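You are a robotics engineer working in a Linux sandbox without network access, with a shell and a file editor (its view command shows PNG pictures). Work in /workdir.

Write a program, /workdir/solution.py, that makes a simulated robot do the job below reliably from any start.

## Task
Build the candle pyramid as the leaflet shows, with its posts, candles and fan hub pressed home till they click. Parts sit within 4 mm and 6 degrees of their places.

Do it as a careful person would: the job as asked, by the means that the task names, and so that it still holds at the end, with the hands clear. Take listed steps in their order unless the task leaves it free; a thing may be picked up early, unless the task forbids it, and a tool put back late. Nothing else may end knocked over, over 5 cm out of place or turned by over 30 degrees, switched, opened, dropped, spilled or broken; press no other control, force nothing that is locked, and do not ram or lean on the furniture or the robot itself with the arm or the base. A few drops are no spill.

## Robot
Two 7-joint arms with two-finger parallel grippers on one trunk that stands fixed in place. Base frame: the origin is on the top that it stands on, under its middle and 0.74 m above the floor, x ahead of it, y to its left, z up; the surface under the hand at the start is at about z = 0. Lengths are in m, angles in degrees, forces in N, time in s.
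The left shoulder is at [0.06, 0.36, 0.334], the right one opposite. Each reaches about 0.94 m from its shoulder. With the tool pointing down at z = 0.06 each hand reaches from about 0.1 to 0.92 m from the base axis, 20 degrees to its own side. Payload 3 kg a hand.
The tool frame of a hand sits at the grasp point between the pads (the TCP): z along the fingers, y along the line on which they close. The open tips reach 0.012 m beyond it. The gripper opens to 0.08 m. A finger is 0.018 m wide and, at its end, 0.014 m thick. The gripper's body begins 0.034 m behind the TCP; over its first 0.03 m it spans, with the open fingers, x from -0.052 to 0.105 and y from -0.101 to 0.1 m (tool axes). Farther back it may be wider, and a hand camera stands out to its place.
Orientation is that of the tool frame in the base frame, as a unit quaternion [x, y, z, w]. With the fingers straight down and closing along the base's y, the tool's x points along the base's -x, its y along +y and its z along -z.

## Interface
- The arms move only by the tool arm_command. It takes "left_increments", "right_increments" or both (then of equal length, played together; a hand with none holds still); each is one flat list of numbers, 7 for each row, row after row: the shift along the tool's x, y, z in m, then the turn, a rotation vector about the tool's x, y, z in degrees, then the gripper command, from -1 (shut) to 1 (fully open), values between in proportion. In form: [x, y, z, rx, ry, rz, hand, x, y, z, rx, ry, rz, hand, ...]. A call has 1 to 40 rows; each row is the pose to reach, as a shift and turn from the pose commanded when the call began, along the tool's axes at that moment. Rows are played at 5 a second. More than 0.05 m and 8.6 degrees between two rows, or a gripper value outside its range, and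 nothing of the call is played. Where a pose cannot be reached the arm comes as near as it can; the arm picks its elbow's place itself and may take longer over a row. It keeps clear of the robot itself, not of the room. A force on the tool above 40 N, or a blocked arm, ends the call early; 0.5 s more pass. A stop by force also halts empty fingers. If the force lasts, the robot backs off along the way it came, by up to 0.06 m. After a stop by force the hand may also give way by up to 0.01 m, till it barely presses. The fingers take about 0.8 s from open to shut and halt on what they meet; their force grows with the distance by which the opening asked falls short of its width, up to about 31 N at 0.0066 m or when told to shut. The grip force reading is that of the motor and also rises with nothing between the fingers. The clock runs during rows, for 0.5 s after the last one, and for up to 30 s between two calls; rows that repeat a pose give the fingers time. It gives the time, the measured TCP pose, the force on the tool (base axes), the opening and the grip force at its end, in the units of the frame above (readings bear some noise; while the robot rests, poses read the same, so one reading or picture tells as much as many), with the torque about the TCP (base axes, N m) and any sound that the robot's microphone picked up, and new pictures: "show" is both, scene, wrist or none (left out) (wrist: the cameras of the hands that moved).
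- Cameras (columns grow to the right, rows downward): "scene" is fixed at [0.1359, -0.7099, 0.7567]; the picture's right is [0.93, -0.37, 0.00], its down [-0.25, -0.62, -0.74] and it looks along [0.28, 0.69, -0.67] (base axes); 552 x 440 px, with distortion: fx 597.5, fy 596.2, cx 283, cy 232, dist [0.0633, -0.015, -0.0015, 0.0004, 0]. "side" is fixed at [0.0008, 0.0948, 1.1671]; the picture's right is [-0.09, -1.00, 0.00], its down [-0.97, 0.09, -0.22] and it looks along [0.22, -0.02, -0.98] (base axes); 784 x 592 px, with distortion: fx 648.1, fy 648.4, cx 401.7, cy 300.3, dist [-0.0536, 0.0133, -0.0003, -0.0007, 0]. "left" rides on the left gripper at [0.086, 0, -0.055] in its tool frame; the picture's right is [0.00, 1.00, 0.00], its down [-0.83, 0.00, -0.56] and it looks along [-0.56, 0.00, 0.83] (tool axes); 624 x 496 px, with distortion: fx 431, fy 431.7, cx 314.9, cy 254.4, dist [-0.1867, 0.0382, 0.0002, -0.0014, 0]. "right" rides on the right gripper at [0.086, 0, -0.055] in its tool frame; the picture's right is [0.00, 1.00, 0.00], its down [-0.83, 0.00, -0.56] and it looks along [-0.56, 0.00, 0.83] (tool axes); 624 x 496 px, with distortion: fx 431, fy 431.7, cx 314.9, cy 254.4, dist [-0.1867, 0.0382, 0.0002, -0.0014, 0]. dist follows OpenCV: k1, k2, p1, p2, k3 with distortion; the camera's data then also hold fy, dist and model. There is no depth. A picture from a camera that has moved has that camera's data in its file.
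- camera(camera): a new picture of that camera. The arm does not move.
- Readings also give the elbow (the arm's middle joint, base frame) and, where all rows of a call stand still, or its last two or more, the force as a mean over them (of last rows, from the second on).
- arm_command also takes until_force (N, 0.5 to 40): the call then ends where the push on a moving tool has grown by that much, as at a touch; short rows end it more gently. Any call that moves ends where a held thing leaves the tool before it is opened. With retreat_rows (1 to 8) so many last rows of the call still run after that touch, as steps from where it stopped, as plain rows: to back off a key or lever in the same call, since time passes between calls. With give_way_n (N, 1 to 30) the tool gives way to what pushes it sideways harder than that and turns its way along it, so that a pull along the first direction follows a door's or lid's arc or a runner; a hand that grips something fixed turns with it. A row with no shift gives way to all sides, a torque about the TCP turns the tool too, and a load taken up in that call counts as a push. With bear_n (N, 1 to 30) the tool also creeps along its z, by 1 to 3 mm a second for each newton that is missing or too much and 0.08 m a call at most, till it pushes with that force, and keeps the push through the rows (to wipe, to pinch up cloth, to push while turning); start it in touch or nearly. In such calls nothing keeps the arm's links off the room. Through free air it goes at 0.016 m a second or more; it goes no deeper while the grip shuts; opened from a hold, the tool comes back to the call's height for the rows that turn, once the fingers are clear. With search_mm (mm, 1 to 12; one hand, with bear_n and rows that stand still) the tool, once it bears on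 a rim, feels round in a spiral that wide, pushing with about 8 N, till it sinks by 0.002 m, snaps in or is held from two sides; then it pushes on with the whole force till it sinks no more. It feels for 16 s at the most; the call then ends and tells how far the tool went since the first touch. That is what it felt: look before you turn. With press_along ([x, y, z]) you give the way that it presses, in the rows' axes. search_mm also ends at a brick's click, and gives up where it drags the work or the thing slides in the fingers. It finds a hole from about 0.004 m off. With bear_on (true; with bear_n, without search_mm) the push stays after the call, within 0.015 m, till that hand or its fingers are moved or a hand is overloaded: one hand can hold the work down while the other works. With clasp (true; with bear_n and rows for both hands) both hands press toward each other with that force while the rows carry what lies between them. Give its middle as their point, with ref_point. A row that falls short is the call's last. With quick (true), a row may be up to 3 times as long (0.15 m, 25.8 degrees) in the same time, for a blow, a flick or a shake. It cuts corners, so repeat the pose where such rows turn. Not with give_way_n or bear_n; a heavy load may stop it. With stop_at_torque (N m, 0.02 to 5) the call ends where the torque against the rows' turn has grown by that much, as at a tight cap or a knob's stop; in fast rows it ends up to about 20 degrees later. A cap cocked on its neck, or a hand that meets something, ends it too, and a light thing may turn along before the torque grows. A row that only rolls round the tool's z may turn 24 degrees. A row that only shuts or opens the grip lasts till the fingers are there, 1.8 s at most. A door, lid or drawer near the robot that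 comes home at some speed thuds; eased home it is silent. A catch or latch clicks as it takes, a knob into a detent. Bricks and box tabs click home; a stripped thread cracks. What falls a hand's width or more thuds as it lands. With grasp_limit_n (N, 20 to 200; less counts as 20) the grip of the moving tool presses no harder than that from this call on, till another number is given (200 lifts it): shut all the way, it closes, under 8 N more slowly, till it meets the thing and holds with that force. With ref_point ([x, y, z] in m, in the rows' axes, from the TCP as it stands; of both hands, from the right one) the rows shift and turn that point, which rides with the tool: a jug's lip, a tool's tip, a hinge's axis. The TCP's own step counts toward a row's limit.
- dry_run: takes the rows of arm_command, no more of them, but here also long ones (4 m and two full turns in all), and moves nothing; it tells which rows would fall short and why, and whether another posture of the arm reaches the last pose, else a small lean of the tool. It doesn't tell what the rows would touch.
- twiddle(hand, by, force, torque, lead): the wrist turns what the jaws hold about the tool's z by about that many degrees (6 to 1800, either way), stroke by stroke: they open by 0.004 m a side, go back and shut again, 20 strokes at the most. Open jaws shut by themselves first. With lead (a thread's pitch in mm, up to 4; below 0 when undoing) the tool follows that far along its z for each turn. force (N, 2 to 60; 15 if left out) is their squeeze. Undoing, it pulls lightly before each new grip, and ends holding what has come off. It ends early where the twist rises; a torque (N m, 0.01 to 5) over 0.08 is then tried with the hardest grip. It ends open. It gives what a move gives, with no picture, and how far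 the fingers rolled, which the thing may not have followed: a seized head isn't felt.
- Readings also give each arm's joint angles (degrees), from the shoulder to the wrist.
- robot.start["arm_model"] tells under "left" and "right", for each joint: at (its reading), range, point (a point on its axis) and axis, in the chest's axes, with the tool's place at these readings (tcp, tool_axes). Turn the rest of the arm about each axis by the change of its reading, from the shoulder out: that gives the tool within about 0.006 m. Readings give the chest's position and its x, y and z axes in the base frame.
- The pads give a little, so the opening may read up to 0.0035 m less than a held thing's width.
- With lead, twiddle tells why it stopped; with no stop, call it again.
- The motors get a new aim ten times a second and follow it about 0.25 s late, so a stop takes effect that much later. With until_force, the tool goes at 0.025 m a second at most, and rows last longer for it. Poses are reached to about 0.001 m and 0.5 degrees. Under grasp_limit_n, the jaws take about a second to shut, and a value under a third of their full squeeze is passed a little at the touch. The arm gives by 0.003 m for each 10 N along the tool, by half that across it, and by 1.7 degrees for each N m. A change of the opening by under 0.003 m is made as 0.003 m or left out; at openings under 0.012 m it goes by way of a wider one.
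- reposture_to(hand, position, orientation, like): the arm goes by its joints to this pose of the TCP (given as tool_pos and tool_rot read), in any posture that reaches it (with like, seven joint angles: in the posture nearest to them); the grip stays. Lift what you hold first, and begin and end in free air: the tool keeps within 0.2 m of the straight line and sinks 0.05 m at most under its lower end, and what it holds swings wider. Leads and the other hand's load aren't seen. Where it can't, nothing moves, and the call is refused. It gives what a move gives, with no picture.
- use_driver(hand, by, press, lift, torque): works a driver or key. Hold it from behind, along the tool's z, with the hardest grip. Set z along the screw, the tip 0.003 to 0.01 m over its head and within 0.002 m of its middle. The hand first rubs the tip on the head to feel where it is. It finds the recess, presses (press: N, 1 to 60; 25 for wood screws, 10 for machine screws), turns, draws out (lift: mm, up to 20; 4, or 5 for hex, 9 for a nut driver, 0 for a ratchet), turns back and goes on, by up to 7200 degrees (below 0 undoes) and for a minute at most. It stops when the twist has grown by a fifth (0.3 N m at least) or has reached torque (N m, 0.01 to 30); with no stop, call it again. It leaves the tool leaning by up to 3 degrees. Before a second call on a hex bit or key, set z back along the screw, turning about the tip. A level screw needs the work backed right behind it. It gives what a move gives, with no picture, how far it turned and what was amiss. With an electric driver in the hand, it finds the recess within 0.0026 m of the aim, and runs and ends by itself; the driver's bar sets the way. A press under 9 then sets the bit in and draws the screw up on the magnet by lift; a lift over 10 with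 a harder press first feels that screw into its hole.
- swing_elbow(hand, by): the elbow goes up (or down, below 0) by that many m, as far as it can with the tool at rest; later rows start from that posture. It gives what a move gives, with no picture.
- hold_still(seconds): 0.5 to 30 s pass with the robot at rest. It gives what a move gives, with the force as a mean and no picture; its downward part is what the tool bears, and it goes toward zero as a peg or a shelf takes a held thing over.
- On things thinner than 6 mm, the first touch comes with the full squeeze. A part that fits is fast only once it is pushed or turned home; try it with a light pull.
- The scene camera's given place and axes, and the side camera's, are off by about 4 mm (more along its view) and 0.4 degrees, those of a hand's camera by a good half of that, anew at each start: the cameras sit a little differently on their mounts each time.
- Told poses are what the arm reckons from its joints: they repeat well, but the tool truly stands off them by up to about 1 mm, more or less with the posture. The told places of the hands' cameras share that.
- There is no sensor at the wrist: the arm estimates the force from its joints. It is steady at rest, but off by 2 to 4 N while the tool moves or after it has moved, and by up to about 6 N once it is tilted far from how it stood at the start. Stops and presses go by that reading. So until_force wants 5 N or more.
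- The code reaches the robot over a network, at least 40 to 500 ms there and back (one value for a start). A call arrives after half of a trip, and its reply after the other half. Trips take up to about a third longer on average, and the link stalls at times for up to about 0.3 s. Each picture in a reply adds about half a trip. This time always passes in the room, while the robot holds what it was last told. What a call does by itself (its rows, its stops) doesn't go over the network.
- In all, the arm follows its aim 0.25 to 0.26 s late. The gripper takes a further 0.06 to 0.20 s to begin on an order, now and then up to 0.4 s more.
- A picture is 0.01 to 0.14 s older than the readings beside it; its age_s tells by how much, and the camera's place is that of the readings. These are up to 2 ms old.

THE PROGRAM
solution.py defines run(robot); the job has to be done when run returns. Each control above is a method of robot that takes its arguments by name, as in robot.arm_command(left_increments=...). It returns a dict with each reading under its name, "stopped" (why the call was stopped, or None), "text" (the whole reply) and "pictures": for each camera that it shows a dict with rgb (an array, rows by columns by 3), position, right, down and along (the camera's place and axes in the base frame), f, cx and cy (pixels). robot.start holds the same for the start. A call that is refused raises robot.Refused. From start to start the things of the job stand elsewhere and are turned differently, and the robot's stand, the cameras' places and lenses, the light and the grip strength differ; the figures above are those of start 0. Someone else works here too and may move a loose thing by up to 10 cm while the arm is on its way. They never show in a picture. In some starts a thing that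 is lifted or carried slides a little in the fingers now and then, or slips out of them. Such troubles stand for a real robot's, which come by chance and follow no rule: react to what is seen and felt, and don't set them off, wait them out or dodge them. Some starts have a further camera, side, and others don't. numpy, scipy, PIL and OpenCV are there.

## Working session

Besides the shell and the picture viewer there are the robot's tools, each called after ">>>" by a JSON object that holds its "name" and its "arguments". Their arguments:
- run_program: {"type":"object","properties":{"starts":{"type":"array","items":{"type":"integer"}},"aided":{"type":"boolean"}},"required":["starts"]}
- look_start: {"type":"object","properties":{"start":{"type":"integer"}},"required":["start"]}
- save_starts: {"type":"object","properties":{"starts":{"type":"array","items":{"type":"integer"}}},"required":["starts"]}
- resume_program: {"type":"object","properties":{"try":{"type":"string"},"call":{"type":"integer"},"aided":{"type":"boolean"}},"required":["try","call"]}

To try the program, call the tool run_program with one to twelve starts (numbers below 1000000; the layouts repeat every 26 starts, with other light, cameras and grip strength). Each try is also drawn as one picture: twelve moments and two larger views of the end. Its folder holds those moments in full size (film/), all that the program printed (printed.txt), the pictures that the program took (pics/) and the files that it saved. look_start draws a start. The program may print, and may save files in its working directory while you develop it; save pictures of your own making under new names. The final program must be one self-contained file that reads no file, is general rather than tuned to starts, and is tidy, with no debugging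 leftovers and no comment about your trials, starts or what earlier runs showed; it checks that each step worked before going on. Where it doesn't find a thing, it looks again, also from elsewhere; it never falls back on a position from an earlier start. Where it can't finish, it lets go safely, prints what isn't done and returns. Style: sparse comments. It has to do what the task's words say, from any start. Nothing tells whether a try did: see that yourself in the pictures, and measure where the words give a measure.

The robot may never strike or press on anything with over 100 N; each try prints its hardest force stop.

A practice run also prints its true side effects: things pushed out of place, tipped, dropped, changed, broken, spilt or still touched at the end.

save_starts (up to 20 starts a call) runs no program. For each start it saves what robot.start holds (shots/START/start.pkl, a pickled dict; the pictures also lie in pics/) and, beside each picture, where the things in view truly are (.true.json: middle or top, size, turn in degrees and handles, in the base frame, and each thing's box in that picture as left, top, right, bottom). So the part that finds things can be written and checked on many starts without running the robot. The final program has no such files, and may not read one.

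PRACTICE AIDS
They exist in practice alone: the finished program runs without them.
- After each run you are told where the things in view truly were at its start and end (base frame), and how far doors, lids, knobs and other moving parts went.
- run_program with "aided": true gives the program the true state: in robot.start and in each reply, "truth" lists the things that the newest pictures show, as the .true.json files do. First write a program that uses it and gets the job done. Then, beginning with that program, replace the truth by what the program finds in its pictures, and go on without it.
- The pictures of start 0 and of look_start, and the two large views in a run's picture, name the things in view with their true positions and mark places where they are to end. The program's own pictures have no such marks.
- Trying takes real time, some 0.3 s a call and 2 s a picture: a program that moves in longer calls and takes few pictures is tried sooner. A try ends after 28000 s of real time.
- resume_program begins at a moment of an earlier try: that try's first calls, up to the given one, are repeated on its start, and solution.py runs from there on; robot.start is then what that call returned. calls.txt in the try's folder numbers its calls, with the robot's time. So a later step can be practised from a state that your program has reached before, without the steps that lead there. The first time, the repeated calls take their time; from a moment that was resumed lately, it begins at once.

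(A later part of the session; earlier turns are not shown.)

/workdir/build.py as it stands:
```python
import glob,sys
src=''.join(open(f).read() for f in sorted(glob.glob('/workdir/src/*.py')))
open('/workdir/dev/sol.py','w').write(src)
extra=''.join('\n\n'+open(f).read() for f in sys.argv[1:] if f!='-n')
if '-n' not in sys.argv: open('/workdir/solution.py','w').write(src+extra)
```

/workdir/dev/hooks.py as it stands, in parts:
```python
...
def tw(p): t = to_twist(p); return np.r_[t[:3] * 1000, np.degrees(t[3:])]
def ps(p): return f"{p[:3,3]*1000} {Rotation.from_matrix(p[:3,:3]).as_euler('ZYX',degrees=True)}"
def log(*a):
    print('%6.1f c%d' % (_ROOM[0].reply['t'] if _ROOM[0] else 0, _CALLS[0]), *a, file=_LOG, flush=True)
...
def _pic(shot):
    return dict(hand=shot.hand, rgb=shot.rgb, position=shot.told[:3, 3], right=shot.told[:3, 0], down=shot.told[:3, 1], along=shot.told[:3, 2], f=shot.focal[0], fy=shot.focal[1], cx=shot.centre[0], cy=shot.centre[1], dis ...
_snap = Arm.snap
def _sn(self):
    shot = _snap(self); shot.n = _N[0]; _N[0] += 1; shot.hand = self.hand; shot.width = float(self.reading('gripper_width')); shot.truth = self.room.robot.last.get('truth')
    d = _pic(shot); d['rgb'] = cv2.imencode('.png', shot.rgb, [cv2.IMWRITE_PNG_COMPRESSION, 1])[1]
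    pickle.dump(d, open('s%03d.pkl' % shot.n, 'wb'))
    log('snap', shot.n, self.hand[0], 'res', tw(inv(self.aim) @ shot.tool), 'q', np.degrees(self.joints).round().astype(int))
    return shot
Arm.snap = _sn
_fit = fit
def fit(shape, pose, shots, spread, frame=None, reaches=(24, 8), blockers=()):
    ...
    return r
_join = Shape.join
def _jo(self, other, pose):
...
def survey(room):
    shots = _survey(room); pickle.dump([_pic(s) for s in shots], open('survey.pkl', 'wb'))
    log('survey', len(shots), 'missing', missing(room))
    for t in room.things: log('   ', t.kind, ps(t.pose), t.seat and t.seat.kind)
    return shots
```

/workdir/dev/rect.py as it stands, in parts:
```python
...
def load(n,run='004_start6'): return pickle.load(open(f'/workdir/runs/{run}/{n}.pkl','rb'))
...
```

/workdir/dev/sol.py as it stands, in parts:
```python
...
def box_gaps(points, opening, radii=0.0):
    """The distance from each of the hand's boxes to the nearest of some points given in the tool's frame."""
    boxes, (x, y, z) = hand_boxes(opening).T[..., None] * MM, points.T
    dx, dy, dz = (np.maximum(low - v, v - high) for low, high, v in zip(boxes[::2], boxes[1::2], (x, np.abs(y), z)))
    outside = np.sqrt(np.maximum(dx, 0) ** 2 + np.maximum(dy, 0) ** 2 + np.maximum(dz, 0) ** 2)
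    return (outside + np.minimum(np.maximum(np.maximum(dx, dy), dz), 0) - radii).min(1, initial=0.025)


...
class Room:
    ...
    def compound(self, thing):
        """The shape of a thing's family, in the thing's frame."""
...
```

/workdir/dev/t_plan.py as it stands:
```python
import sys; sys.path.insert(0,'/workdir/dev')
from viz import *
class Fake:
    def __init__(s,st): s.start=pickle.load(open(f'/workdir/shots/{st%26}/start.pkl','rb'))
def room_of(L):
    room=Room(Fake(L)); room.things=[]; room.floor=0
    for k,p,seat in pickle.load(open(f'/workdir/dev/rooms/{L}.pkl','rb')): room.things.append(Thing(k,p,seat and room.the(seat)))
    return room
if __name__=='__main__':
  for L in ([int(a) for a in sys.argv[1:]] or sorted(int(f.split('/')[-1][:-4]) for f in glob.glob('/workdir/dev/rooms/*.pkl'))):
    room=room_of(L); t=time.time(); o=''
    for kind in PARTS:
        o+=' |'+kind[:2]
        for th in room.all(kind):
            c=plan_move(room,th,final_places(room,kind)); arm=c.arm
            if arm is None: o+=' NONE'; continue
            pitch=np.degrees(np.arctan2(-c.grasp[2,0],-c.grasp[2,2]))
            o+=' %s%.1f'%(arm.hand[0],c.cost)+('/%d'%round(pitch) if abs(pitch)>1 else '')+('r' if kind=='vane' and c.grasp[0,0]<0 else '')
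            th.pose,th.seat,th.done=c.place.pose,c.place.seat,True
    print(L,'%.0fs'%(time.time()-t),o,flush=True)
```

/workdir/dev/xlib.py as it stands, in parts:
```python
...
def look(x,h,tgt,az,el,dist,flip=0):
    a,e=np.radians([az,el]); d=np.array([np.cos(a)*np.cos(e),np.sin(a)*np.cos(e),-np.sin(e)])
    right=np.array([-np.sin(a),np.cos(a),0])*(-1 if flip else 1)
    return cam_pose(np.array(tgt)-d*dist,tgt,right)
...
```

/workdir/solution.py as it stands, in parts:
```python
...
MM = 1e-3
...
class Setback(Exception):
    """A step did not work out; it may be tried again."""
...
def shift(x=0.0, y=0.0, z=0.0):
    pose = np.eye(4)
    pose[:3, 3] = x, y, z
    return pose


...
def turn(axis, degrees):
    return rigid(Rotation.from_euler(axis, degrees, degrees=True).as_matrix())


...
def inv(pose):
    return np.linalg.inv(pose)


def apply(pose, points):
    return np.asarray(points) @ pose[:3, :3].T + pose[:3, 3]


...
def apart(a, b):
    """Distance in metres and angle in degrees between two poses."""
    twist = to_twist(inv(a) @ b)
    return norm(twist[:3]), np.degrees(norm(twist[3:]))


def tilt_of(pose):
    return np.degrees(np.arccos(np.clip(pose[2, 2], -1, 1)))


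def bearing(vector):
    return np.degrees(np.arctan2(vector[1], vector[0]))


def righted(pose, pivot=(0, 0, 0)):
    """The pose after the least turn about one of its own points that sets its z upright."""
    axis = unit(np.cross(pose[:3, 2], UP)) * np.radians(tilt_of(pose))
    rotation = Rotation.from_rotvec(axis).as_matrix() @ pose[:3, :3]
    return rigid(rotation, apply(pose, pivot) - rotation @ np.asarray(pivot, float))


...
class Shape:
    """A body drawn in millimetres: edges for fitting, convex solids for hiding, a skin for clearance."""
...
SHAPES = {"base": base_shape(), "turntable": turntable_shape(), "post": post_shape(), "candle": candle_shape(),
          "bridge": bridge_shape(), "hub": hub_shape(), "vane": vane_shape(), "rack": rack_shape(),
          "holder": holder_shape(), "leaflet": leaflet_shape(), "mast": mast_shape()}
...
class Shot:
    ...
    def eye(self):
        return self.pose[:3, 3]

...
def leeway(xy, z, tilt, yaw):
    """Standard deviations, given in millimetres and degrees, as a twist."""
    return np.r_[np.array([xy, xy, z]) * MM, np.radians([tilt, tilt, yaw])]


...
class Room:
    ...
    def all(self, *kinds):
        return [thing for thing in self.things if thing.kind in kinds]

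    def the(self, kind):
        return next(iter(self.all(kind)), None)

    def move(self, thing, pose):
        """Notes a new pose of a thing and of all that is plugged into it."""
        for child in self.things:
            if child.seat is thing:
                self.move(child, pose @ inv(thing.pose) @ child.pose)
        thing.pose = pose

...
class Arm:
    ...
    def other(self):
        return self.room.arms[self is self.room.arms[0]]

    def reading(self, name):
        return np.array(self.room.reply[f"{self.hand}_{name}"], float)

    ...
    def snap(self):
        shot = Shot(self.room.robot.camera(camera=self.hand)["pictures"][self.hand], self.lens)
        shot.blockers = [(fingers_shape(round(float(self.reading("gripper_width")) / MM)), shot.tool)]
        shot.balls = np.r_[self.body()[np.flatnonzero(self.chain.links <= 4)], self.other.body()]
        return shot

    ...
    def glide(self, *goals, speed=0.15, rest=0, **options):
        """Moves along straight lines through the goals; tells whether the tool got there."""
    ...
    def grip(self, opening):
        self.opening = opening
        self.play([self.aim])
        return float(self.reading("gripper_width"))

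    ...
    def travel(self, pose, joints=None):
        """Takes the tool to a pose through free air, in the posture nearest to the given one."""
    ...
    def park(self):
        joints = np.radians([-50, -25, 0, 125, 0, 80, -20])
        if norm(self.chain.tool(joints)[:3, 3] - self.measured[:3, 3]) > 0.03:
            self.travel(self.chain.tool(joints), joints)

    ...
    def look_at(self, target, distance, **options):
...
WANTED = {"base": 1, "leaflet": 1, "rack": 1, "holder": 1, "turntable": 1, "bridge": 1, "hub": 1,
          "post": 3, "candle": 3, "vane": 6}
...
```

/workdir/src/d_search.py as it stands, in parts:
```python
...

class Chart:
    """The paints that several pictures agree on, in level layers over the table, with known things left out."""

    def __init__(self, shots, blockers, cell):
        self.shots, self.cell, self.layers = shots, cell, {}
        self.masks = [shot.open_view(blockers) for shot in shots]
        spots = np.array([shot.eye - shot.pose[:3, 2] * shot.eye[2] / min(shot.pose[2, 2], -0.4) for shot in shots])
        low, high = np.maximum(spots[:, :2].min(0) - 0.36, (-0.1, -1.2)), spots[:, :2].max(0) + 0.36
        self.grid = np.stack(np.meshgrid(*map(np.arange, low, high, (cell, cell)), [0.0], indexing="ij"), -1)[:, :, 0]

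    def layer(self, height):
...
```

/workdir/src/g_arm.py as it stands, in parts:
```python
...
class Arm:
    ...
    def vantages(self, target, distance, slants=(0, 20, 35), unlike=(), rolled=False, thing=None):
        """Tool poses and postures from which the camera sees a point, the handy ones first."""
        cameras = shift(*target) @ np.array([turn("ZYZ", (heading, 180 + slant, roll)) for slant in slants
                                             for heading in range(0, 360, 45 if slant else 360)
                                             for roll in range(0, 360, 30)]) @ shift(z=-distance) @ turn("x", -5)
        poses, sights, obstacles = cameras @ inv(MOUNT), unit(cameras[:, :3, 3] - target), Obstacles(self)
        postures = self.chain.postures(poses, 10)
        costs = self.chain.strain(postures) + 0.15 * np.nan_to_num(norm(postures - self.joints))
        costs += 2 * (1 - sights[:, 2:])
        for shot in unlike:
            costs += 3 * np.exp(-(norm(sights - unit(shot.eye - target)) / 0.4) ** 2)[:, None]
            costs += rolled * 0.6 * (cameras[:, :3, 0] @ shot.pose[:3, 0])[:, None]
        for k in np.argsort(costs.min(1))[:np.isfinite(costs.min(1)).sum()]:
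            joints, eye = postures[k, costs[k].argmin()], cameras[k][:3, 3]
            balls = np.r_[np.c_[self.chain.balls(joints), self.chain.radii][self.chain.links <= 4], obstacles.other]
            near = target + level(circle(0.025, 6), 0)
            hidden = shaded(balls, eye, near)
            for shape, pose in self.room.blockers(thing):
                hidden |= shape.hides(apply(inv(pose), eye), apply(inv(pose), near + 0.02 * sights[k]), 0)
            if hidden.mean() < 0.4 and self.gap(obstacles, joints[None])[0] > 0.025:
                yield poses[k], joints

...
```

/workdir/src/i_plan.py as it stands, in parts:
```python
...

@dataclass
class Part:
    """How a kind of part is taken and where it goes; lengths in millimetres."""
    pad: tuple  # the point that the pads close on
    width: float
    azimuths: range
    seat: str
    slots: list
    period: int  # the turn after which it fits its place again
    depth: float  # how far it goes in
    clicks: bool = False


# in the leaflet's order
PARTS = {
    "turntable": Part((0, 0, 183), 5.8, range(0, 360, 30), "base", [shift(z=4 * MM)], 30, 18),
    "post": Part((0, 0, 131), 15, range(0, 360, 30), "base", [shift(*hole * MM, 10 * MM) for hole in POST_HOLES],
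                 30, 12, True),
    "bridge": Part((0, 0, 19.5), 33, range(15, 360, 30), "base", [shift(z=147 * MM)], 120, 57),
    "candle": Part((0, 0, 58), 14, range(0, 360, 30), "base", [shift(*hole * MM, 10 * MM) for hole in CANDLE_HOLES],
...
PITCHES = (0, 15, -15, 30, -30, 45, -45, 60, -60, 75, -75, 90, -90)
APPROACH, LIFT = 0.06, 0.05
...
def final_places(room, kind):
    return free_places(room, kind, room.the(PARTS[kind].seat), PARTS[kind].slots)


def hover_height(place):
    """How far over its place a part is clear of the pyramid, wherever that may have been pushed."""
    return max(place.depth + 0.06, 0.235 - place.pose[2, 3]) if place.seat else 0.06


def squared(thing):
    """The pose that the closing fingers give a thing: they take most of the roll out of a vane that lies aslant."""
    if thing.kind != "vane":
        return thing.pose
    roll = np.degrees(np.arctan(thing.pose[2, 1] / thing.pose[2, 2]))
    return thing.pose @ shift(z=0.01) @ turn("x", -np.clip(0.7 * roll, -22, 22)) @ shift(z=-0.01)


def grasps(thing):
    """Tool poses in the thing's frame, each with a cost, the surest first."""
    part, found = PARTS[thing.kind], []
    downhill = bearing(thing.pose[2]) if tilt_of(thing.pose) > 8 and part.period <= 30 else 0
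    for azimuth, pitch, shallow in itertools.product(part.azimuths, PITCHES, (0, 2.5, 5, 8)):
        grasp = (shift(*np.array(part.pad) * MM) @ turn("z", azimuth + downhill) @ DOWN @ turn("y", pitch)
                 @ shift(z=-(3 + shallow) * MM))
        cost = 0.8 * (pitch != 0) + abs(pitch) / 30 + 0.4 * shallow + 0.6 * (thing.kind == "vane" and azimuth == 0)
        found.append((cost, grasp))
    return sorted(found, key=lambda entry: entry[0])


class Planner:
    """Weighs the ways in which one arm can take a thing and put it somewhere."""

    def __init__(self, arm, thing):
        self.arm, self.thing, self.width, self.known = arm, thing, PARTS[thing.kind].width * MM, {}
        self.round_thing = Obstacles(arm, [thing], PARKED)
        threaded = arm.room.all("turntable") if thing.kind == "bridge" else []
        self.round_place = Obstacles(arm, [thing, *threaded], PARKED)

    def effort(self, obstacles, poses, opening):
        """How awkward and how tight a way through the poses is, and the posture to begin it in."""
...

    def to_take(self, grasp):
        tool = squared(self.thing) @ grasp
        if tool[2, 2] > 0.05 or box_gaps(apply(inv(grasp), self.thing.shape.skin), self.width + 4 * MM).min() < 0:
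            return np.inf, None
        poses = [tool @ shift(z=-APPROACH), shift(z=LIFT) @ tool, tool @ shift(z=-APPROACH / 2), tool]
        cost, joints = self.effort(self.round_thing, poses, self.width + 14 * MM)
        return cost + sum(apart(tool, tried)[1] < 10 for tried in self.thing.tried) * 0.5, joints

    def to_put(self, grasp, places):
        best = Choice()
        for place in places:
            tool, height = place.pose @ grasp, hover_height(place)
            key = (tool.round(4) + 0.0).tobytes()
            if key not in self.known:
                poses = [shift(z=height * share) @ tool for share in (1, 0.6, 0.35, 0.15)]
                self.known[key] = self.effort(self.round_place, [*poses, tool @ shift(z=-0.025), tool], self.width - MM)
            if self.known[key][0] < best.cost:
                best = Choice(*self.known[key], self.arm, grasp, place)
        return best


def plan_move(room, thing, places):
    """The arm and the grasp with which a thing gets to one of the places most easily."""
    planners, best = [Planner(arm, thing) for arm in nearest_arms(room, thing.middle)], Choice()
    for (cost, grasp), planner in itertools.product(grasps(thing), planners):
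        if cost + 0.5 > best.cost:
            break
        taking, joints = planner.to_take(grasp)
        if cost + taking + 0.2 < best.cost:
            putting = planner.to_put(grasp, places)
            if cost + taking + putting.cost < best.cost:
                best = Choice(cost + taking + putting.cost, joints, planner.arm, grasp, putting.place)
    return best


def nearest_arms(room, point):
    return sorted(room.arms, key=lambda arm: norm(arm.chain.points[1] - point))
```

View /workdir/v/m.png

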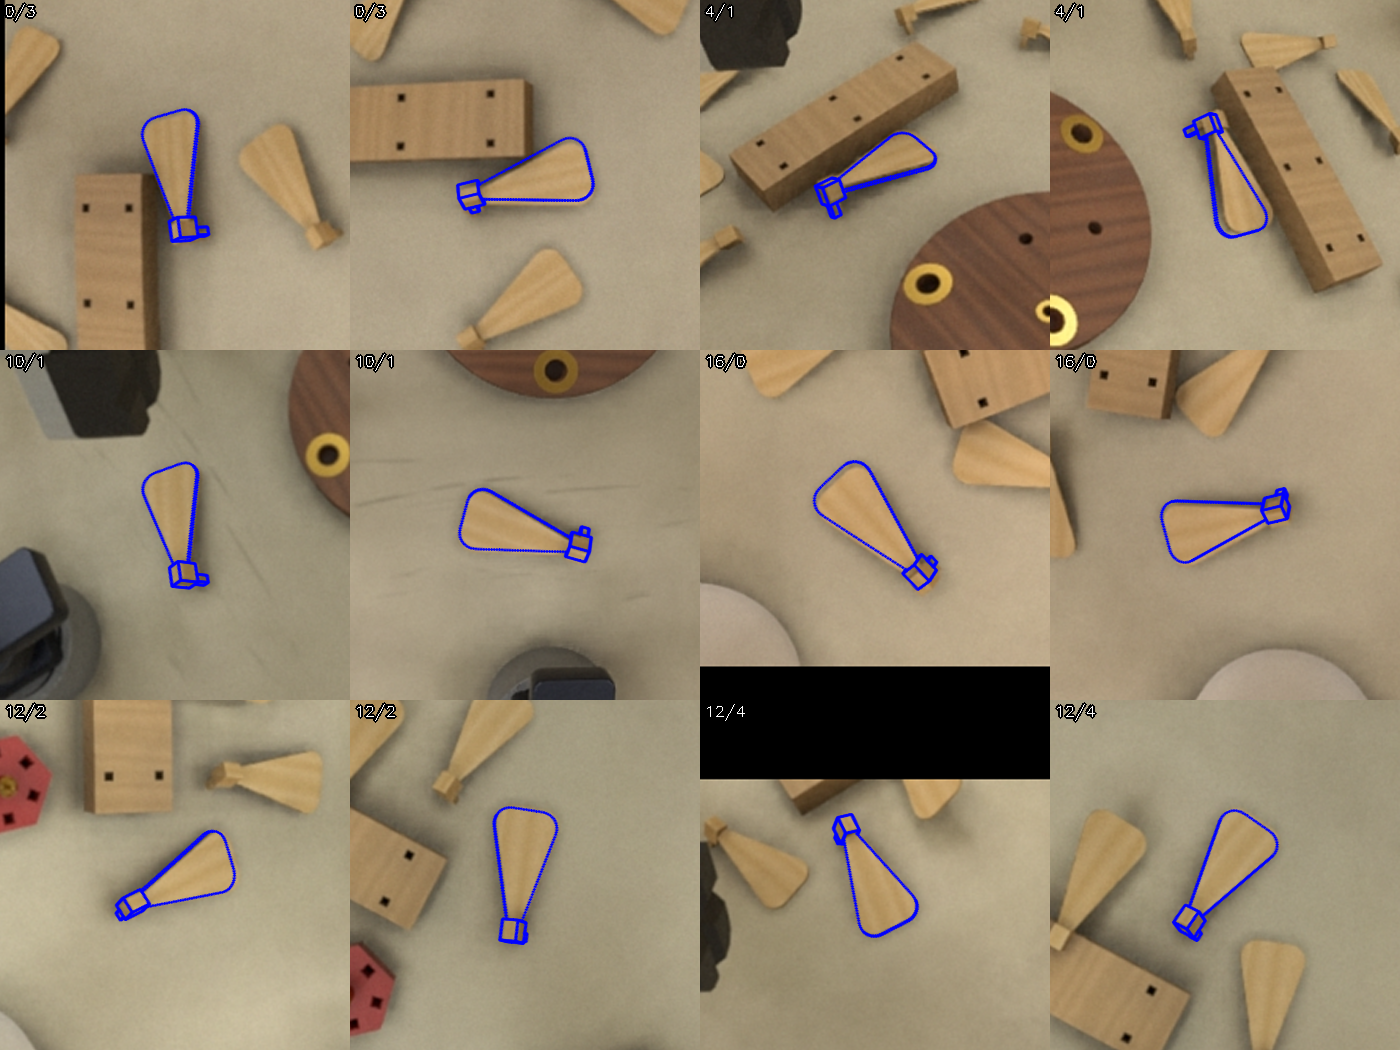

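```bash
cd /workdir && python - <<'EOF'
p='/workdir/src/i_plan.py'; s=open(p).read()
s=s.replace('''@dataclass
class Choice:
    cost: float = np.inf
    joints: np.ndarray = None
    arm: Arm = None
    grasp: np.ndarray = None
''','''@dataclass
class Grasp:
    """The tool's pose in a thing's frame as the fingers come round it, and once they have squared it."""
    cost: float
    offered: np.ndarray
    shut: np.ndarray
    opening: float


@dataclass
class Choice:
    cost: float = np.inf
    joints: np.ndarray = None
    arm: Arm = None
    grasp: Grasp = None
''')
a=s.index('def squared'); b=s.index('class Planner')
s=s[:a]+'''def grasps(thing):
    """All ways to take a thing, the surest first."""
    part, vane, found = PARTS[thing.kind], thing.kind == "vane", []
    downhill = bearing(thing.pose[2]) if tilt_of(thing.pose) > 8 and part.period <= 30 else 0
    aslant = np.clip(np.degrees(np.arctan(thing.pose[2, 1] / thing.pose[2, 2])), -32, 32) if vane else 0
    # the closing fingers take the roll out of a vane that lies aslant, so the hand needn't lean with it
    rolls = [(2 * abs(share - 0.65), shift(z=0.01) @ turn("x", -share * aslant) @ shift(z=-0.01), abs(share * aslant))
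             for share in ((0.65, 1, 0.3, 0) if abs(aslant) > 8 else (0.65,))]
    for azimuth, pitch in itertools.product(part.azimuths, PITCHES):
        aligned = shift(*np.array(part.pad) * MM) @ turn("ZY", (azimuth + downhill, 180 + pitch))
        for shallow, margin, (cost, roll, angle) in itertools.product((0, 2.5, 5, 8), (12, 6), rolls):
            cost += 0.8 * (pitch != 0) + abs(pitch) / 30 + 0.4 * shallow + 0.6 * (vane and azimuth == 0) + (margin < 12)
            shut = aligned @ shift(z=-(3 + shallow) * MM)
            found.append(Grasp(cost, roll @ shut, shut, (part.width + margin + 0.2 * angle) * MM))
    return sorted(found, key=lambda grasp: grasp.cost)


'''+s[b:]
a=s.index('    def to_take'); b=s.index('            key = ')
s=s[:a]+'''    def to_take(self, grasp):
        tool = self.thing.pose @ grasp.offered
        if tool[2, 2] > 0.05 or box_gaps(apply(inv(grasp.shut), self.thing.shape.skin), self.width + 4 * MM).min() < 0:
            return np.inf, None
        poses = [tool @ shift(z=-APPROACH), shift(z=LIFT) @ tool, tool @ shift(z=-APPROACH / 2), tool]
        cost, joints = self.effort(self.round_thing, poses, grasp.opening)
        return cost + sum(apart(tool, tried)[1] < 10 for tried in self.thing.tried) * 0.5, joints

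    def to_put(self, hold, places):
        best, tool_in_thing = Choice(), inv(hold)
        for place in places:
            tool, height = place.pose @ tool_in_thing, hover_height(place)
'''+s[b:]
s=s.replace("best = Choice(*self.known[key], self.arm, grasp, place)","best = Choice(*self.known[key], self.arm, None, place)")
s=s.replace('''        taking, joints = planner.to_take(grasp)
        if cost + taking + 0.2 < best.cost:
            putting = planner.to_put(grasp, places)
            if cost + taking + putting.cost < best.cost:
                best = Choice(cost + taking + putting.cost, joints, planner.arm, grasp, putting.place)''','''        taking, joints = planner.to_take(grasp)
        if grasp.cost + taking + 0.2 < best.cost:
            putting = planner.to_put(inv(grasp.shut), places)
            if grasp.cost + taking + putting.cost < best.cost:
                best = Choice(grasp.cost + taking + putting.cost, joints, planner.arm, grasp, putting.place)''')
s=s.replace('''    for (cost, grasp), planner in itertools.product(grasps(thing), planners):
        if cost + 0.5 > best.cost:''','''    for grasp, planner in itertools.product(grasps(thing), planners):
        if grasp.cost + 0.5 > best.cost:''')
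open(p,'w').write(s)
EOF
cat > src/j_see.py <<'EOF'


# ---------------------------------------------------------------- keeping track of things

def refit(room, thing, shots, spread, starts=None, reaches=(24, 8), least=0.3):
    """Fits a thing, with all that is plugged into it, from each of the starts; keeps the best pose if it is good."""
    shape, blockers = room.compound(thing), room.blockers(thing)
    fits = [fit(shape, start, shots, spread, shift(*start[:3, 3]) if thing.seat else None, reaches, blockers)
            for start in ([thing.pose] if starts is None else starts)]
    best = max(fits, key=lambda found: found.quality + 30 * min(apply(found.pose, shape.corners)[:, 2].min() + 2 * MM, 0))
    if best.quality > least:
        room.move(thing, best.pose)
    return best.quality > least


def views_of(room, thing, distance, count=2):
    shots = []
    for arm in nearest_arms(room, thing.middle):
        if len(shots) < count:
            arm.other.park()
        while len(shots) < count and (shot := arm.look_at(thing.middle, distance, unlike=shots, thing=thing)):
            shots.append(shot)
    return shots


def inspect(room, thing):
    """Takes a close look at a loose thing; tells whether it is where it was thought to be."""
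    shots = views_of(room, thing, 0.12 + 1.6 * thing.shape.radius)
    starts = [thing.pose @ twin for twin in (np.eye(4), *TWINS.get(thing.kind, ()))]
    return refit(room, thing, shots, leeway(4, 3, 5, 4), starts, least=0.38)


def still_there(room, thing, shot):
    if thing.seat is None:
        return refit(room, thing, [shot], leeway(2, 0.7, 0.5, 1.5), least=0.38)
    if not refit(room, thing.seat, [shot], leeway(2.5, 0.7, 0.15, 1), least=0.25):
        return False
    refit(room, thing, [shot], leeway(0.3, 0.2, 0.7, 1), reaches=(8,), least=0.2)
    return True


def find_again(room, thing):
    raise Setback(f"the {thing.kind} is not where it was")


def check_hold(arm, shot):
    """Measures how the load sits in the fingers; returns how far it has slid and turned since the last look."""
    thing, before = arm.load, arm.hold
    if not holding(arm):
        raise Setback(f"the {thing.kind} slipped out of the fingers")
    pads, blockers = shot.tool @ shift(z=3 * MM), arm.room.blockers(thing)
    spread = np.r_[1.5 * MM, 0.5 * MM, 2 * MM, np.radians([1.5, 4, 1])]

    def attempt(pose):
        return fit(thing.shape, pose, [shot], spread, pads, (24, 8), blockers)

    stayed = attempt(shot.tool @ before)
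    slid = [attempt(pads @ shift(z=slide) @ turn("y", pitch) @ inv(pads) @ shot.tool @ before)
            for slide in (-0.005, 0, 0.005, 0.01) for pitch in (-22, -11, 0, 11, 22)]
    best = attempt(max(slid, key=lambda found: found.quality).pose)
    best = best if best.quality > 1.15 * stayed.quality else stayed
    if best.quality > 0.2:
        arm.hold, thing.pose = inv(shot.tool) @ best.pose, best.pose
    return apart(inv(before), inv(arm.hold))


def holding(arm):
    return abs(arm.reading("gripper_width") / MM - PARTS[arm.load.kind].width) < 4


def check_seat(room, seat, shots):
    """Measures where the pyramid stands, how its shaft leans and how its hub is turned."""
    if seat.kind == "hub":
        spun = [seat.pose @ turn("z", yaw) for yaw in range(0, 360, 12)]
        found = any(refit(room, seat, shots, leeway(1.5, 1, 0.4, 4), starts) for starts in (None, spun))
    else:
        seat = seat.seat or seat
        found = refit(room, seat, shots, leeway(2.5, 0.7, 0.15, 1.5))
        for shaft in room.all("turntable"):
            if found and shaft.seat is seat:
                refit(room, shaft, shots, leeway(0.1, 0.1, 1, 4))
    if not found:
        raise Setback(f"the {seat.kind} is not where it was")
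EOF
cat > src/k_work.py <<'EOF'


# ---------------------------------------------------------------- taking and fitting parts

def take(room, thing, choice):
    arm, grasp = choice.arm, choice.grasp
    thing.tried.append(thing.pose @ grasp.offered)
    arm.other.park()
    arm.grip(grasp.opening)
    arm.travel(thing.pose @ grasp.offered @ shift(z=-APPROACH), choice.joints)
    if not still_there(room, thing, arm.snap()):
        return find_again(room, thing.seat or thing)
    tool = thing.pose @ grasp.offered
    approach = tool @ shift(z=-APPROACH)
    if not arm.glide(tool @ shift(z=-0.035), tool, speed=0.025, until_force=10):
        arm.glide(approach)
        raise Setback(f"the hand met something on its way to the {thing.kind}")
    arm.load, arm.hold = thing, inv(grasp.shut)
    arm.grip(0)
    if not holding(arm):
        arm.load = None
        arm.grip(grasp.opening)
        arm.glide(approach)
        raise Setback(f"the fingers missed the {thing.kind}")
    if thing.seat:
        draw_out(arm, thing)
    arm.glide(shift(z=tool[2, 3] + LIFT - arm.aim[2, 3]) @ arm.aim, speed=0.06)
    check_hold(arm, arm.snap())


def draw_out(arm, thing):
    """Eases a part out of its hole, squared up and rocking a little, so that it doesn't wedge."""
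    upright, rise = righted(thing.pose), PARTS[thing.kind].depth + 3
    rocked = [shift(z=height * MM) @ upright @ turn("y", 0.8 * (-1) ** k) @ inv(arm.hold)
              for k, height in enumerate(np.arange(0, rise, 1.5))]
    thing.seat = None
    arm.glide(*rocked, speed=0.006)


def over(arm, place, height):
    """The tool pose that has the load so high over its place; the bridge starts down from the shaft's tip."""
    pose = place.pose @ shift(z=height)
    if arm.load.kind == "bridge" and place.seat:
        lean = apply(inv(pose) @ arm.room.the("turntable").pose, (0, 0, 0.2))[:2]
        pose = pose @ shift(*lean * np.clip((height - 0.025) / 0.025, 0, 1))
    return pose @ inv(arm.hold)


def height_over(arm, place):
    return (inv(place.pose) @ arm.measured @ arm.hold)[2, 3]


def sight(arm, place):
    shot = arm.snap()
    slide, angle = check_hold(arm, shot)
    if slide > 0.004 or angle > 5:
        raise Setback(f"the {arm.load.kind} slid in the fingers")
    if place.seat:
        check_seat(arm.room, place.seat, [shot])


def insert(arm, place):
    part, kind = PARTS[arm.load.kind], arm.load.kind
    for attempt in range(3):
        if not arm.glide(over(arm, place, place.depth + 0.007), speed=0.025, until_force=12):
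            raise Setback(f"the {kind} met something on its way down")
        sight(arm, place)
        arm.clicked = False
        heights = np.linspace(place.depth + 0.005, -0.001, 2 + int(place.depth / 0.008))
        arm.glide(*(over(arm, place, height) for height in heights), speed=0.01, until_force=7 + 2 * attempt)
        if height_over(arm, place) < (0.007 if part.clicks else 0.0025):
            return
    raise Setback(f"the {kind} did not go in")


def press_home(arm, place):
    for force in (18, 26, 34):
        if not arm.clicked:
            arm.glide(over(arm, place, -0.003 - 0.0005 * force), speed=0.008, until_force=force)
            arm.glide(over(arm, place, height_over(arm, place)), speed=0.03)
    if not arm.clicked:
        print(f"The {arm.load.kind} has not clicked.")


def let_go(arm):
    thing, width = arm.load, float(arm.reading("gripper_width"))
    thing.pose, arm.load = arm.measured @ arm.hold, None
    arm.grip(width + (0.004 if thing.kind == "vane" else 0.008))
    clear = arm.aim @ shift(z=-0.025)
    arm.glide(clear, shift(z=0.045) @ clear, speed=0.05)


def put(arm, choice):
    thing, place, room = arm.load, choice.place, arm.room
    arm.travel(over(arm, place, hover_height(place)), choice.joints)
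    top = arm.aim[2, 3]
    try:
        sight(arm, place)
        arm.glide(over(arm, place, hover_height(place)))
        insert(arm, place)
    except Setback:
        arm.glide(shift(z=top - arm.aim[2, 3]) @ arm.aim, speed=0.06)
        raise
    if PARTS[thing.kind].clicks:
        press_home(arm, place)
    let_go(arm)
    thing.pose, thing.seat, thing.done = place.pose, place.seat, True
    shot = arm.snap()
    check_seat(room, place.seat, [shot])
    refit(room, thing, [shot], leeway(0.5, 1, 1, 2))


def advance(room, kind):
    places = final_places(room, kind)
    for arm in room.arms:
        if arm.load:
            choice = Planner(arm, arm.load).to_put(arm.hold, places)
            if not choice.arm:
                raise Setback("no place")
            return put(arm, choice)
    thing = min((thing for thing in room.all(kind) if not thing.done), key=lambda thing: (len(thing.tried), thing.pose[1, 3]))
    if thing.seat is None and not inspect(room, thing):
        return find_again(room, thing)
    choice = plan_move(room, thing, places)
    if not choice.arm:
        thing.tried.append(np.eye(4))
        raise Setback(f"no grasp takes the {kind} to its place")
    take(room, thing, choice)


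def run(robot):
    room = Room(robot)
    survey(room)
    for kind in PARTS:
        setbacks = 0
        while sum(thing.done for thing in room.all(kind)) < WANTED[kind]:
            try:
                advance(room, kind)
            except Setback as trouble:
                print(trouble)
                setbacks += 1
                if setbacks > 2:
                    return
EOF
python - <<'EOF'
p='/workdir/src/d_search.py'; s=open(p).read()
s=s.replace('''

class Chart:''','''# turns after which a thing looks nearly the same
TWINS = {"vane": [shift(z=0.016) @ turn("x", 180)], "post": [shift(z=0.149) @ turn("x", 180)],
         "candle": [shift(z=0.073) @ turn("x", 180)], "bridge": [shift(z=0.022) @ turn("y", 180)]}


class Chart:''',1)
open(p,'w').write(s)
p='/workdir/dev/hooks.py'; s=open(p).read()
s=s.replace("truth=shot.truth)","truth=shot.truth, joints=shot.joints)").replace("shot.hand = self.hand;","shot.hand = self.hand; shot.joints = self.joints;")
a=s.index('_fit = fit'); b=s.index('_join = Shape.join')
s=s[:a]+'''_fit = fit; _PEND = []
def _name(sh): return next((k for k, v in SHAPES.items() if v is sh), None) or getattr(sh, 'parts', None)
def fit(shape, pose, shots, spread, frame=None, reaches=(24, 8), blockers=()):
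    r = _fit(shape, pose, shots, spread, frame, reaches, blockers)
    _PEND.append((shape, pose, shots, spread, frame, reaches, blockers, r)); del _PEND[:-80]
    return r
_NAMES = {'pyramid base': 'base', 'tree turntable': 'turntable', 'three-armed bridge': 'bridge', 'fan hub': 'hub', 'turned post': 'post', 'candle': 'candle', 'fan vane': 'vane'}
def _record(who, thing, before, extra=''):
    if not _PEND: return
    shape, pose, shots, spread, frame, reaches, blockers, r = next((p for p in _PEND if p[-1].pose is thing.pose), None) or max(_PEND, key=lambda p: p[-1].quality)
    _FITS.append(dict(shape=_name(shape), pose=pose, shots=[s.n for s in shots], spread=spread, frame=frame, reaches=reaches, blockers=[(_name(a), b) for a, b in blockers], out=r.pose, q=r.quality, who=who, kind=thing.kind, before=before, all=[(p[-1].quality, p[-1].pose) for p in _PEND]))
    pickle.dump(_FITS, open('fits.pkl', 'wb'))
    log('  f%d' % (len(_FITS) - 1), who, thing.kind, [s.n for s in shots], 'q%.2f' % r.quality, '' if r.pose is thing.pose else 'REJECTED', 'd', tw(inv(before) @ r.pose), '->', extra or ps(r.pose))
_refit = refit
def refit(room, thing, *a, **k):
    _PEND.clear(); before = thing.pose; r = _refit(room, thing, *a, **k); _record(sys._getframe(1).f_code.co_name, thing, before); return r
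_check_hold = check_hold
def check_hold(arm, shot):
    _PEND.clear(); thing = arm.load; before = thing.pose; r = _check_hold(arm, shot)
    pad = apply(arm.hold, np.array(PARTS[thing.kind].pad) * MM) * 1000; z = -arm.hold[:3, 2]
    _record('hold', thing, before, 'pad %s pitch %.1f roll %.1f w %.1f' % (pad, np.degrees(np.arctan2(z[0], z[2])), np.degrees(np.arcsin(z[1])), shot.width * 1000)); return r
def _trace(name, tell):
    f = globals()[name]
    def g(*a, **k):
        log(name, tell(*a, **k)); return f(*a, **k)
    globals()[name] = g
_trace('take', lambda room, thing, c: 'TAKE %s %s cost %.1f grasp %s open %.0f' % (thing.kind, c.arm.hand, c.cost, ps(c.grasp.offered), c.grasp.opening * 1000))
_trace('put', lambda arm, c: 'PUT %s cost %.1f %s' % (arm.load.kind, c.cost, ps(c.place.pose)))
_ho = height_over
def height_over(arm, place):
    log('     off', tw(inv(place.pose) @ arm.measured @ arm.hold), 'F', arm.reading('force'), 'w %.1f' % (arm.reading('gripper_width') * 1000)); return _ho(arm, place)
def _si(self, *a):
    Exception.__init__(self, *a); log('SETBACK', *a)
Setback.__init__ = _si
_run = run
def run(robot):
    t = time.process_time()
    try: _run(robot)
    finally: log('END cpu %.0f' % (time.process_time() - t), [t.kind[0] for t in _ROOM[0].things if t.done])
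'''+s[b:]
s=s.replace("    for t in room.things: log('   ', t.kind, ps(t.pose), t.seat and t.seat.kind)\n","    pickle.dump([(t.kind, t.pose, t.seat and t.seat.kind) for t in room.things], open('room.pkl', 'wb'))\n").replace("; pickle.dump([_pic(s) for s in shots], open('survey.pkl', 'wb'))","")
open(p,'w').write(s)
EOF
python build.py dev/hooks.py && python -c "import ast;ast.parse(open('solution.py').read())"
```

```text
(no output)
```

>>> {"name": "run_program", "arguments": {"starts": [27,8], "aided": true}}

```text
start 27: the program crashed; ended at 6 s after 3 calls; force stops 0; side effects: none; picture: runs/012_start27/film.png
truly, at the start (base frame, m): pyramid base middle [0.396, 0.054, 0.011], turned -91.0 degrees; tree turntable middle [0.214, 0.186, 0.1], turned 76.0 degrees; three-armed bridge middle [0.441, 0.536, 0.011], turned -66.0 degrees; fan vane middle [0.202, -0.284, 0.008], turned 119.0 degrees; fan vane middle [0.357, -0.133, 0.008], turned 79.0 degrees; fan vane middle [0.465, -0.131, 0.008], turned -76.0 degrees; fan vane middle [0.294, -0.201, 0.008], turned 83.0 degrees; fan vane middle [0.434, -0.339, 0.008], turned 73.0 degrees; fan vane middle [0.54, -0.302, 0.008], turned 29.0 degrees; turned post middle [0.38, 0.355, 0.085], turned -93.0 degrees; turned post middle [0.378, 0.305, 0.085], turned -93.0 degrees; turned post middle [0.375, 0.255, 0.085], turned -93.0 degrees; candle middle [0.33, 0.357, 0.049], turned -93.0 degrees; candle middle [0.328, 0.307, 0.049], turned -93.0 degrees; candle middle [0.326, 0.257, 0.049], turned -93.0 degrees; fan hub middle [0.169, 0.02, 0.027], turned 68.0 degrees
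truly, at the end (base frame, m): pyramid base middle [0.396, 0.054, 0.011], turned -91.0 degrees; tree turntable middle [0.214, 0.186, 0.1], turned 76.0 degrees; three-armed bridge middle [0.441, 0.536, 0.011], turned -66.0 degrees; fan vane middle [0.202, -0.284, 0.008], turned 119.0 degrees; fan vane middle [0.357, -0.133, 0.008], turned 79.0 degrees; fan vane middle [0.465, -0.131, 0.008], turned -76.0 degrees; fan vane middle [0.294, -0.201, 0.008], turned 83.0 degrees; fan vane middle [0.434, -0.339, 0.008], turned 73.0 degrees; fan vane middle [0.54, -0.302, 0.008], turned 29.0 degrees; turned post middle [0.38, 0.355, 0.085], turned -93.0 degrees; turned post middle [0.378, 0.305, 0.085], turned -93.0 degrees; turned post middle [0.375, 0.255, 0.085], turned -93.0 degrees; candle middle [0.33, 0.357, 0.049], turned -93.0 degrees; candle middle [0.328, 0.307, 0.049], turned -93.0 degrees; candle middle [0.326, 0.257, 0.049], turned -93.0 degrees; fan hub middle [0.169, 0.02, 0.027], turned 68.0 degrees
Traceback (most recent call last):
  File "solution.py", line 1584, in run
    try: _run(robot)
         ~~~~^^^^^^^
  File "solution.py", line 1496, in run
    survey(room)
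    ~~~~~~^^^^^^
  File "solution.py", line 1596, in survey
    shots = _survey(room)
  File "solution.py", line 1108, in survey
    arm.lens.learn_table(views)
    ~~~~~~~~~~~~~~~~~~~~^^^^^^^
  File "solution.py", line 319, in learn_table
    tones = np.vstack([shot.tones[:360:4, ::4].reshape(-1, 3) for shot in shots])
ValueError: need at least one array to concatenate

start 8: the program crashed; ended at 5 s after 3 calls; force stops 0; side effects: none; picture: runs/012_start8/film.png
truly, at the start (base frame, m): pyramid base middle [0.364, 0.036, 0.011], turned -6.0 degrees; tree turntable middle [0.454, 0.251, 0.104], turned -66.0 degrees; three-armed bridge middle [0.353, 0.464, 0.011], turned -28.0 degrees; fan vane middle [0.315, -0.213, 0.03], turned 90.0 degrees; fan vane middle [0.385, -0.213, 0.03], turned 90.0 degrees; fan vane middle [0.158, -0.126, 0.008], turned 87.0 degrees; fan vane middle [0.31, -0.364, 0.008], turned -146.0 degrees; fan vane middle [0.477, -0.19, 0.008], turned -165.0 degrees; fan vane middle [0.41, -0.404, 0.008], turned 90.0 degrees; turned post middle [0.37, 0.295, 0.085], turned -86.0 degrees; turned post middle [0.374, 0.245, 0.085], turned -86.0 degrees; turned post middle [0.378, 0.195, 0.085], turned -86.0 degrees; candle middle [0.321, 0.291, 0.049], turned -86.0 degrees; candle middle [0.324, 0.241, 0.049], turned -86.0 degrees; candle middle [0.328, 0.191, 0.049], turned -86.0 degrees; fan hub middle [0.239, -0.167, 0.027], turned -84.0 degrees
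truly, at the end (base frame, m): pyramid base middle [0.364, 0.036, 0.011], turned -6.0 degrees; tree turntable middle [0.454, 0.251, 0.104], turned -66.0 degrees; three-armed bridge middle [0.353, 0.464, 0.011], turned -28.0 degrees; fan vane middle [0.315, -0.213, 0.03], turned 90.0 degrees; fan vane middle [0.385, -0.213, 0.03], turned 90.0 degrees; fan vane middle [0.158, -0.126, 0.008], turned 87.0 degrees; fan vane middle [0.31, -0.364, 0.008], turned -146.0 degrees; fan vane middle [0.477, -0.19, 0.008], turned -165.0 degrees; fan vane middle [0.41, -0.404, 0.008], turned 90.0 degrees; turned post middle [0.37, 0.295, 0.085], turned -86.0 degrees; turned post middle [0.374, 0.245, 0.085], turned -86.0 degrees; turned post middle [0.378, 0.195, 0.085], turned -86.0 degrees; candle middle [0.321, 0.291, 0.049], turned -86.0 degrees; candle middle [0.324, 0.241, 0.049], turned -86.0 degrees; candle middle [0.328, 0.191, 0.049], turned -86.0 degrees; fan hub middle [0.239, -0.167, 0.027], turned -84.0 degrees
Traceback (most recent call last):
  File "solution.py", line 1584, in run
    try: _run(robot)
         ~~~~^^^^^^^
  File "solution.py", line 1496, in run
    survey(room)
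    ~~~~~~^^^^^^
  File "solution.py", line 1596, in survey
    shots = _survey(room)
  File "solution.py", line 1108, in survey
    arm.lens.learn_table(views)
    ~~~~~~~~~~~~~~~~~~~~^^^^^^^
  File "solution.py", line 319, in learn_table
    tones = np.vstack([shot.tones[:360:4, ::4].reshape(-1, 3) for shot in shots])
ValueError: need at least one array to concatenate
```

```bash
cd /workdir && sed -i 's/joints\[None\])\[0\] > 0.025:/joints[None])[0] > 0.024:/' src/g_arm.py && python build.py dev/hooks.py && timeout 100 python dev/t_plan.py 0 4
```

```text
Traceback (most recent call last):
  File "/workdir/dev/t_plan.py", line 17, in <module>
    pitch=np.degrees(np.arctan2(-c.grasp[2,0],-c.grasp[2,2]))
                                 ~~~~~~~^^^^^
TypeError: 'Grasp' object is not subscriptable
```

>>> {"name": "run_program", "arguments": {"starts": [27,8], "aided": true}}

```text
start 27: the program ran to its end; ended at 480 s after 203 calls; force stops 0; side effects: none; picture: runs/013_start27/film.png
truly, at the start (base frame, m): pyramid base middle [0.396, 0.054, 0.011], turned -91.0 degrees; tree turntable middle [0.214, 0.186, 0.1], turned 76.0 degrees; three-armed bridge middle [0.441, 0.536, 0.011], turned -66.0 degrees; fan vane middle [0.202, -0.284, 0.008], turned 119.0 degrees; fan vane middle [0.357, -0.133, 0.008], turned 79.0 degrees; fan vane middle [0.465, -0.131, 0.008], turned -76.0 degrees; fan vane middle [0.294, -0.201, 0.008], turned 83.0 degrees; fan vane middle [0.434, -0.339, 0.008], turned 73.0 degrees; fan vane middle [0.54, -0.302, 0.008], turned 29.0 degrees; turned post middle [0.38, 0.355, 0.085], turned -93.0 degrees; turned post middle [0.378, 0.305, 0.085], turned -93.0 degrees; turned post middle [0.375, 0.255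, 0.085], turned -93.0 degrees; candle middle [0.33, 0.357, 0.049], turned -93.0 degrees; candle middle [0.328, 0.307, 0.049], turned -93.0 degrees; candle middle [0.326, 0.257, 0.049], turned -93.0 degrees; fan hub middle [0.169, 0.02, 0.027], turned 68.0 degrees
truly, at the end (base frame, m): pyramid base middle [0.394, 0.052, 0.011], turned -92.0 degrees; tree turntable middle [0.394, 0.052, 0.104], turned 28.0 degrees; three-armed bridge middle [0.386, 0.04, 0.158], turned 148.0 degrees; fan vane middle [0.202, -0.284, 0.008], turned 119.0 degrees; fan vane middle [0.357, -0.133, 0.008], turned 79.0 degrees; fan vane middle [0.465, -0.131, 0.008], turned -76.0 degrees; fan vane middle [0.294, -0.201, 0.008], turned 83.0 degrees; fan vane middle [0.434, -0.339, 0.008], turned 73.0 degrees; fan vane middle [0.54, -0.302, 0.008], turned 29.0 degrees; turned post middle [0.366, 0.106, 0.085], turned -62.0 degrees; turned post middle [0.454, 0.05, 0.085], turned -92.0 degrees; turned post middle [0.362, 0.002, 0.085], turned 117.0 degrees; candle middle [0.33, 0.357, 0.049], turned -93.0 degrees; candle middle [0.328, 0.307, 0.049], turned -93.0 degrees; candle middle [0.438, 0.122, 0.049], turned 58.0 degrees; fan hub middle [0.169, 0.02, 0.027], turned 68.0 degrees
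the right arm found no way to [0.3 0.3 0.1]
the right arm found no way to [0.3 0.4 0.1]
the right arm found no way to [0.3 0.3 0.1]

start 8: the program ran to its end; ended at 437 s after 187 calls; force stops 0; side effects: cp bridge is still touched; picture: runs/013_start8/film.png
truly, at the start (base frame, m): pyramid base middle [0.364, 0.036, 0.011], turned -6.0 degrees; tree turntable middle [0.454, 0.251, 0.104], turned -66.0 degrees; three-armed bridge middle [0.353, 0.464, 0.011], turned -28.0 degrees; fan vane middle [0.315, -0.213, 0.03], turned 90.0 degrees; fan vane middle [0.385, -0.213, 0.03], turned 90.0 degrees; fan vane middle [0.158, -0.126, 0.008], turned 87.0 degrees; fan vane middle [0.31, -0.364, 0.008], turned -146.0 degrees; fan vane middle [0.477, -0.19, 0.008], turned -165.0 degrees; fan vane middle [0.41, -0.404, 0.008], turned 90.0 degrees; turned post middle [0.37, 0.295, 0.085], turned -86.0 degrees; turned post middle [0.374, 0.245, 0.085], turned -86.0 degrees; turned post middle [0.378, 0.195, 0.085], turned -86.0 degrees; candle middle [0.321, 0.291, 0.049], turned -86.0 degrees; candle middle [0.324, 0.241, 0.049], turned -86.0 degrees; candle middle [0.328, 0.191, 0.049], turned -86.0 degrees; fan hub middle [0.239, -0.167, 0.027], turned -84.0 degrees
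truly, at the end (base frame, m): pyramid base middle [0.362, 0.035, 0.011], turned -6.0 degrees; tree turntable middle [0.362, 0.035, 0.104], turned 143.0 degrees; three-armed bridge middle [0.373, 0.023, 0.278], turned -126.0 degrees; fan vane middle [0.315, -0.213, 0.03], turned 90.0 degrees; fan vane middle [0.385, -0.213, 0.03], turned 90.0 degrees; fan vane middle [0.158, -0.126, 0.008], turned 87.0 degrees; fan vane middle [0.31, -0.364, 0.008], turned -146.0 degrees; fan vane middle [0.477, -0.19, 0.008], turned -165.0 degrees; fan vane middle [0.41, -0.404, 0.008], turned 90.0 degrees; turned post middle [0.368, 0.094, 0.085], turned -36.0 degrees; turned post middle [0.411, 0.0, 0.085], turned 114.0 degrees; turned post middle [0.307, 0.01, 0.085], turned 145.0 degrees; candle middle [0.321, 0.291, 0.049], turned -86.0 degrees; candle middle [0.324, 0.241, 0.049], turned -86.0 degrees; candle middle [0.328, 0.191, 0.049], turned -86.0 degrees; fan hub middle [0.239, -0.167, 0.027], turned -84.0 degrees
the bridge did not go in
the bridge did not go in
the bridge did not go in
```

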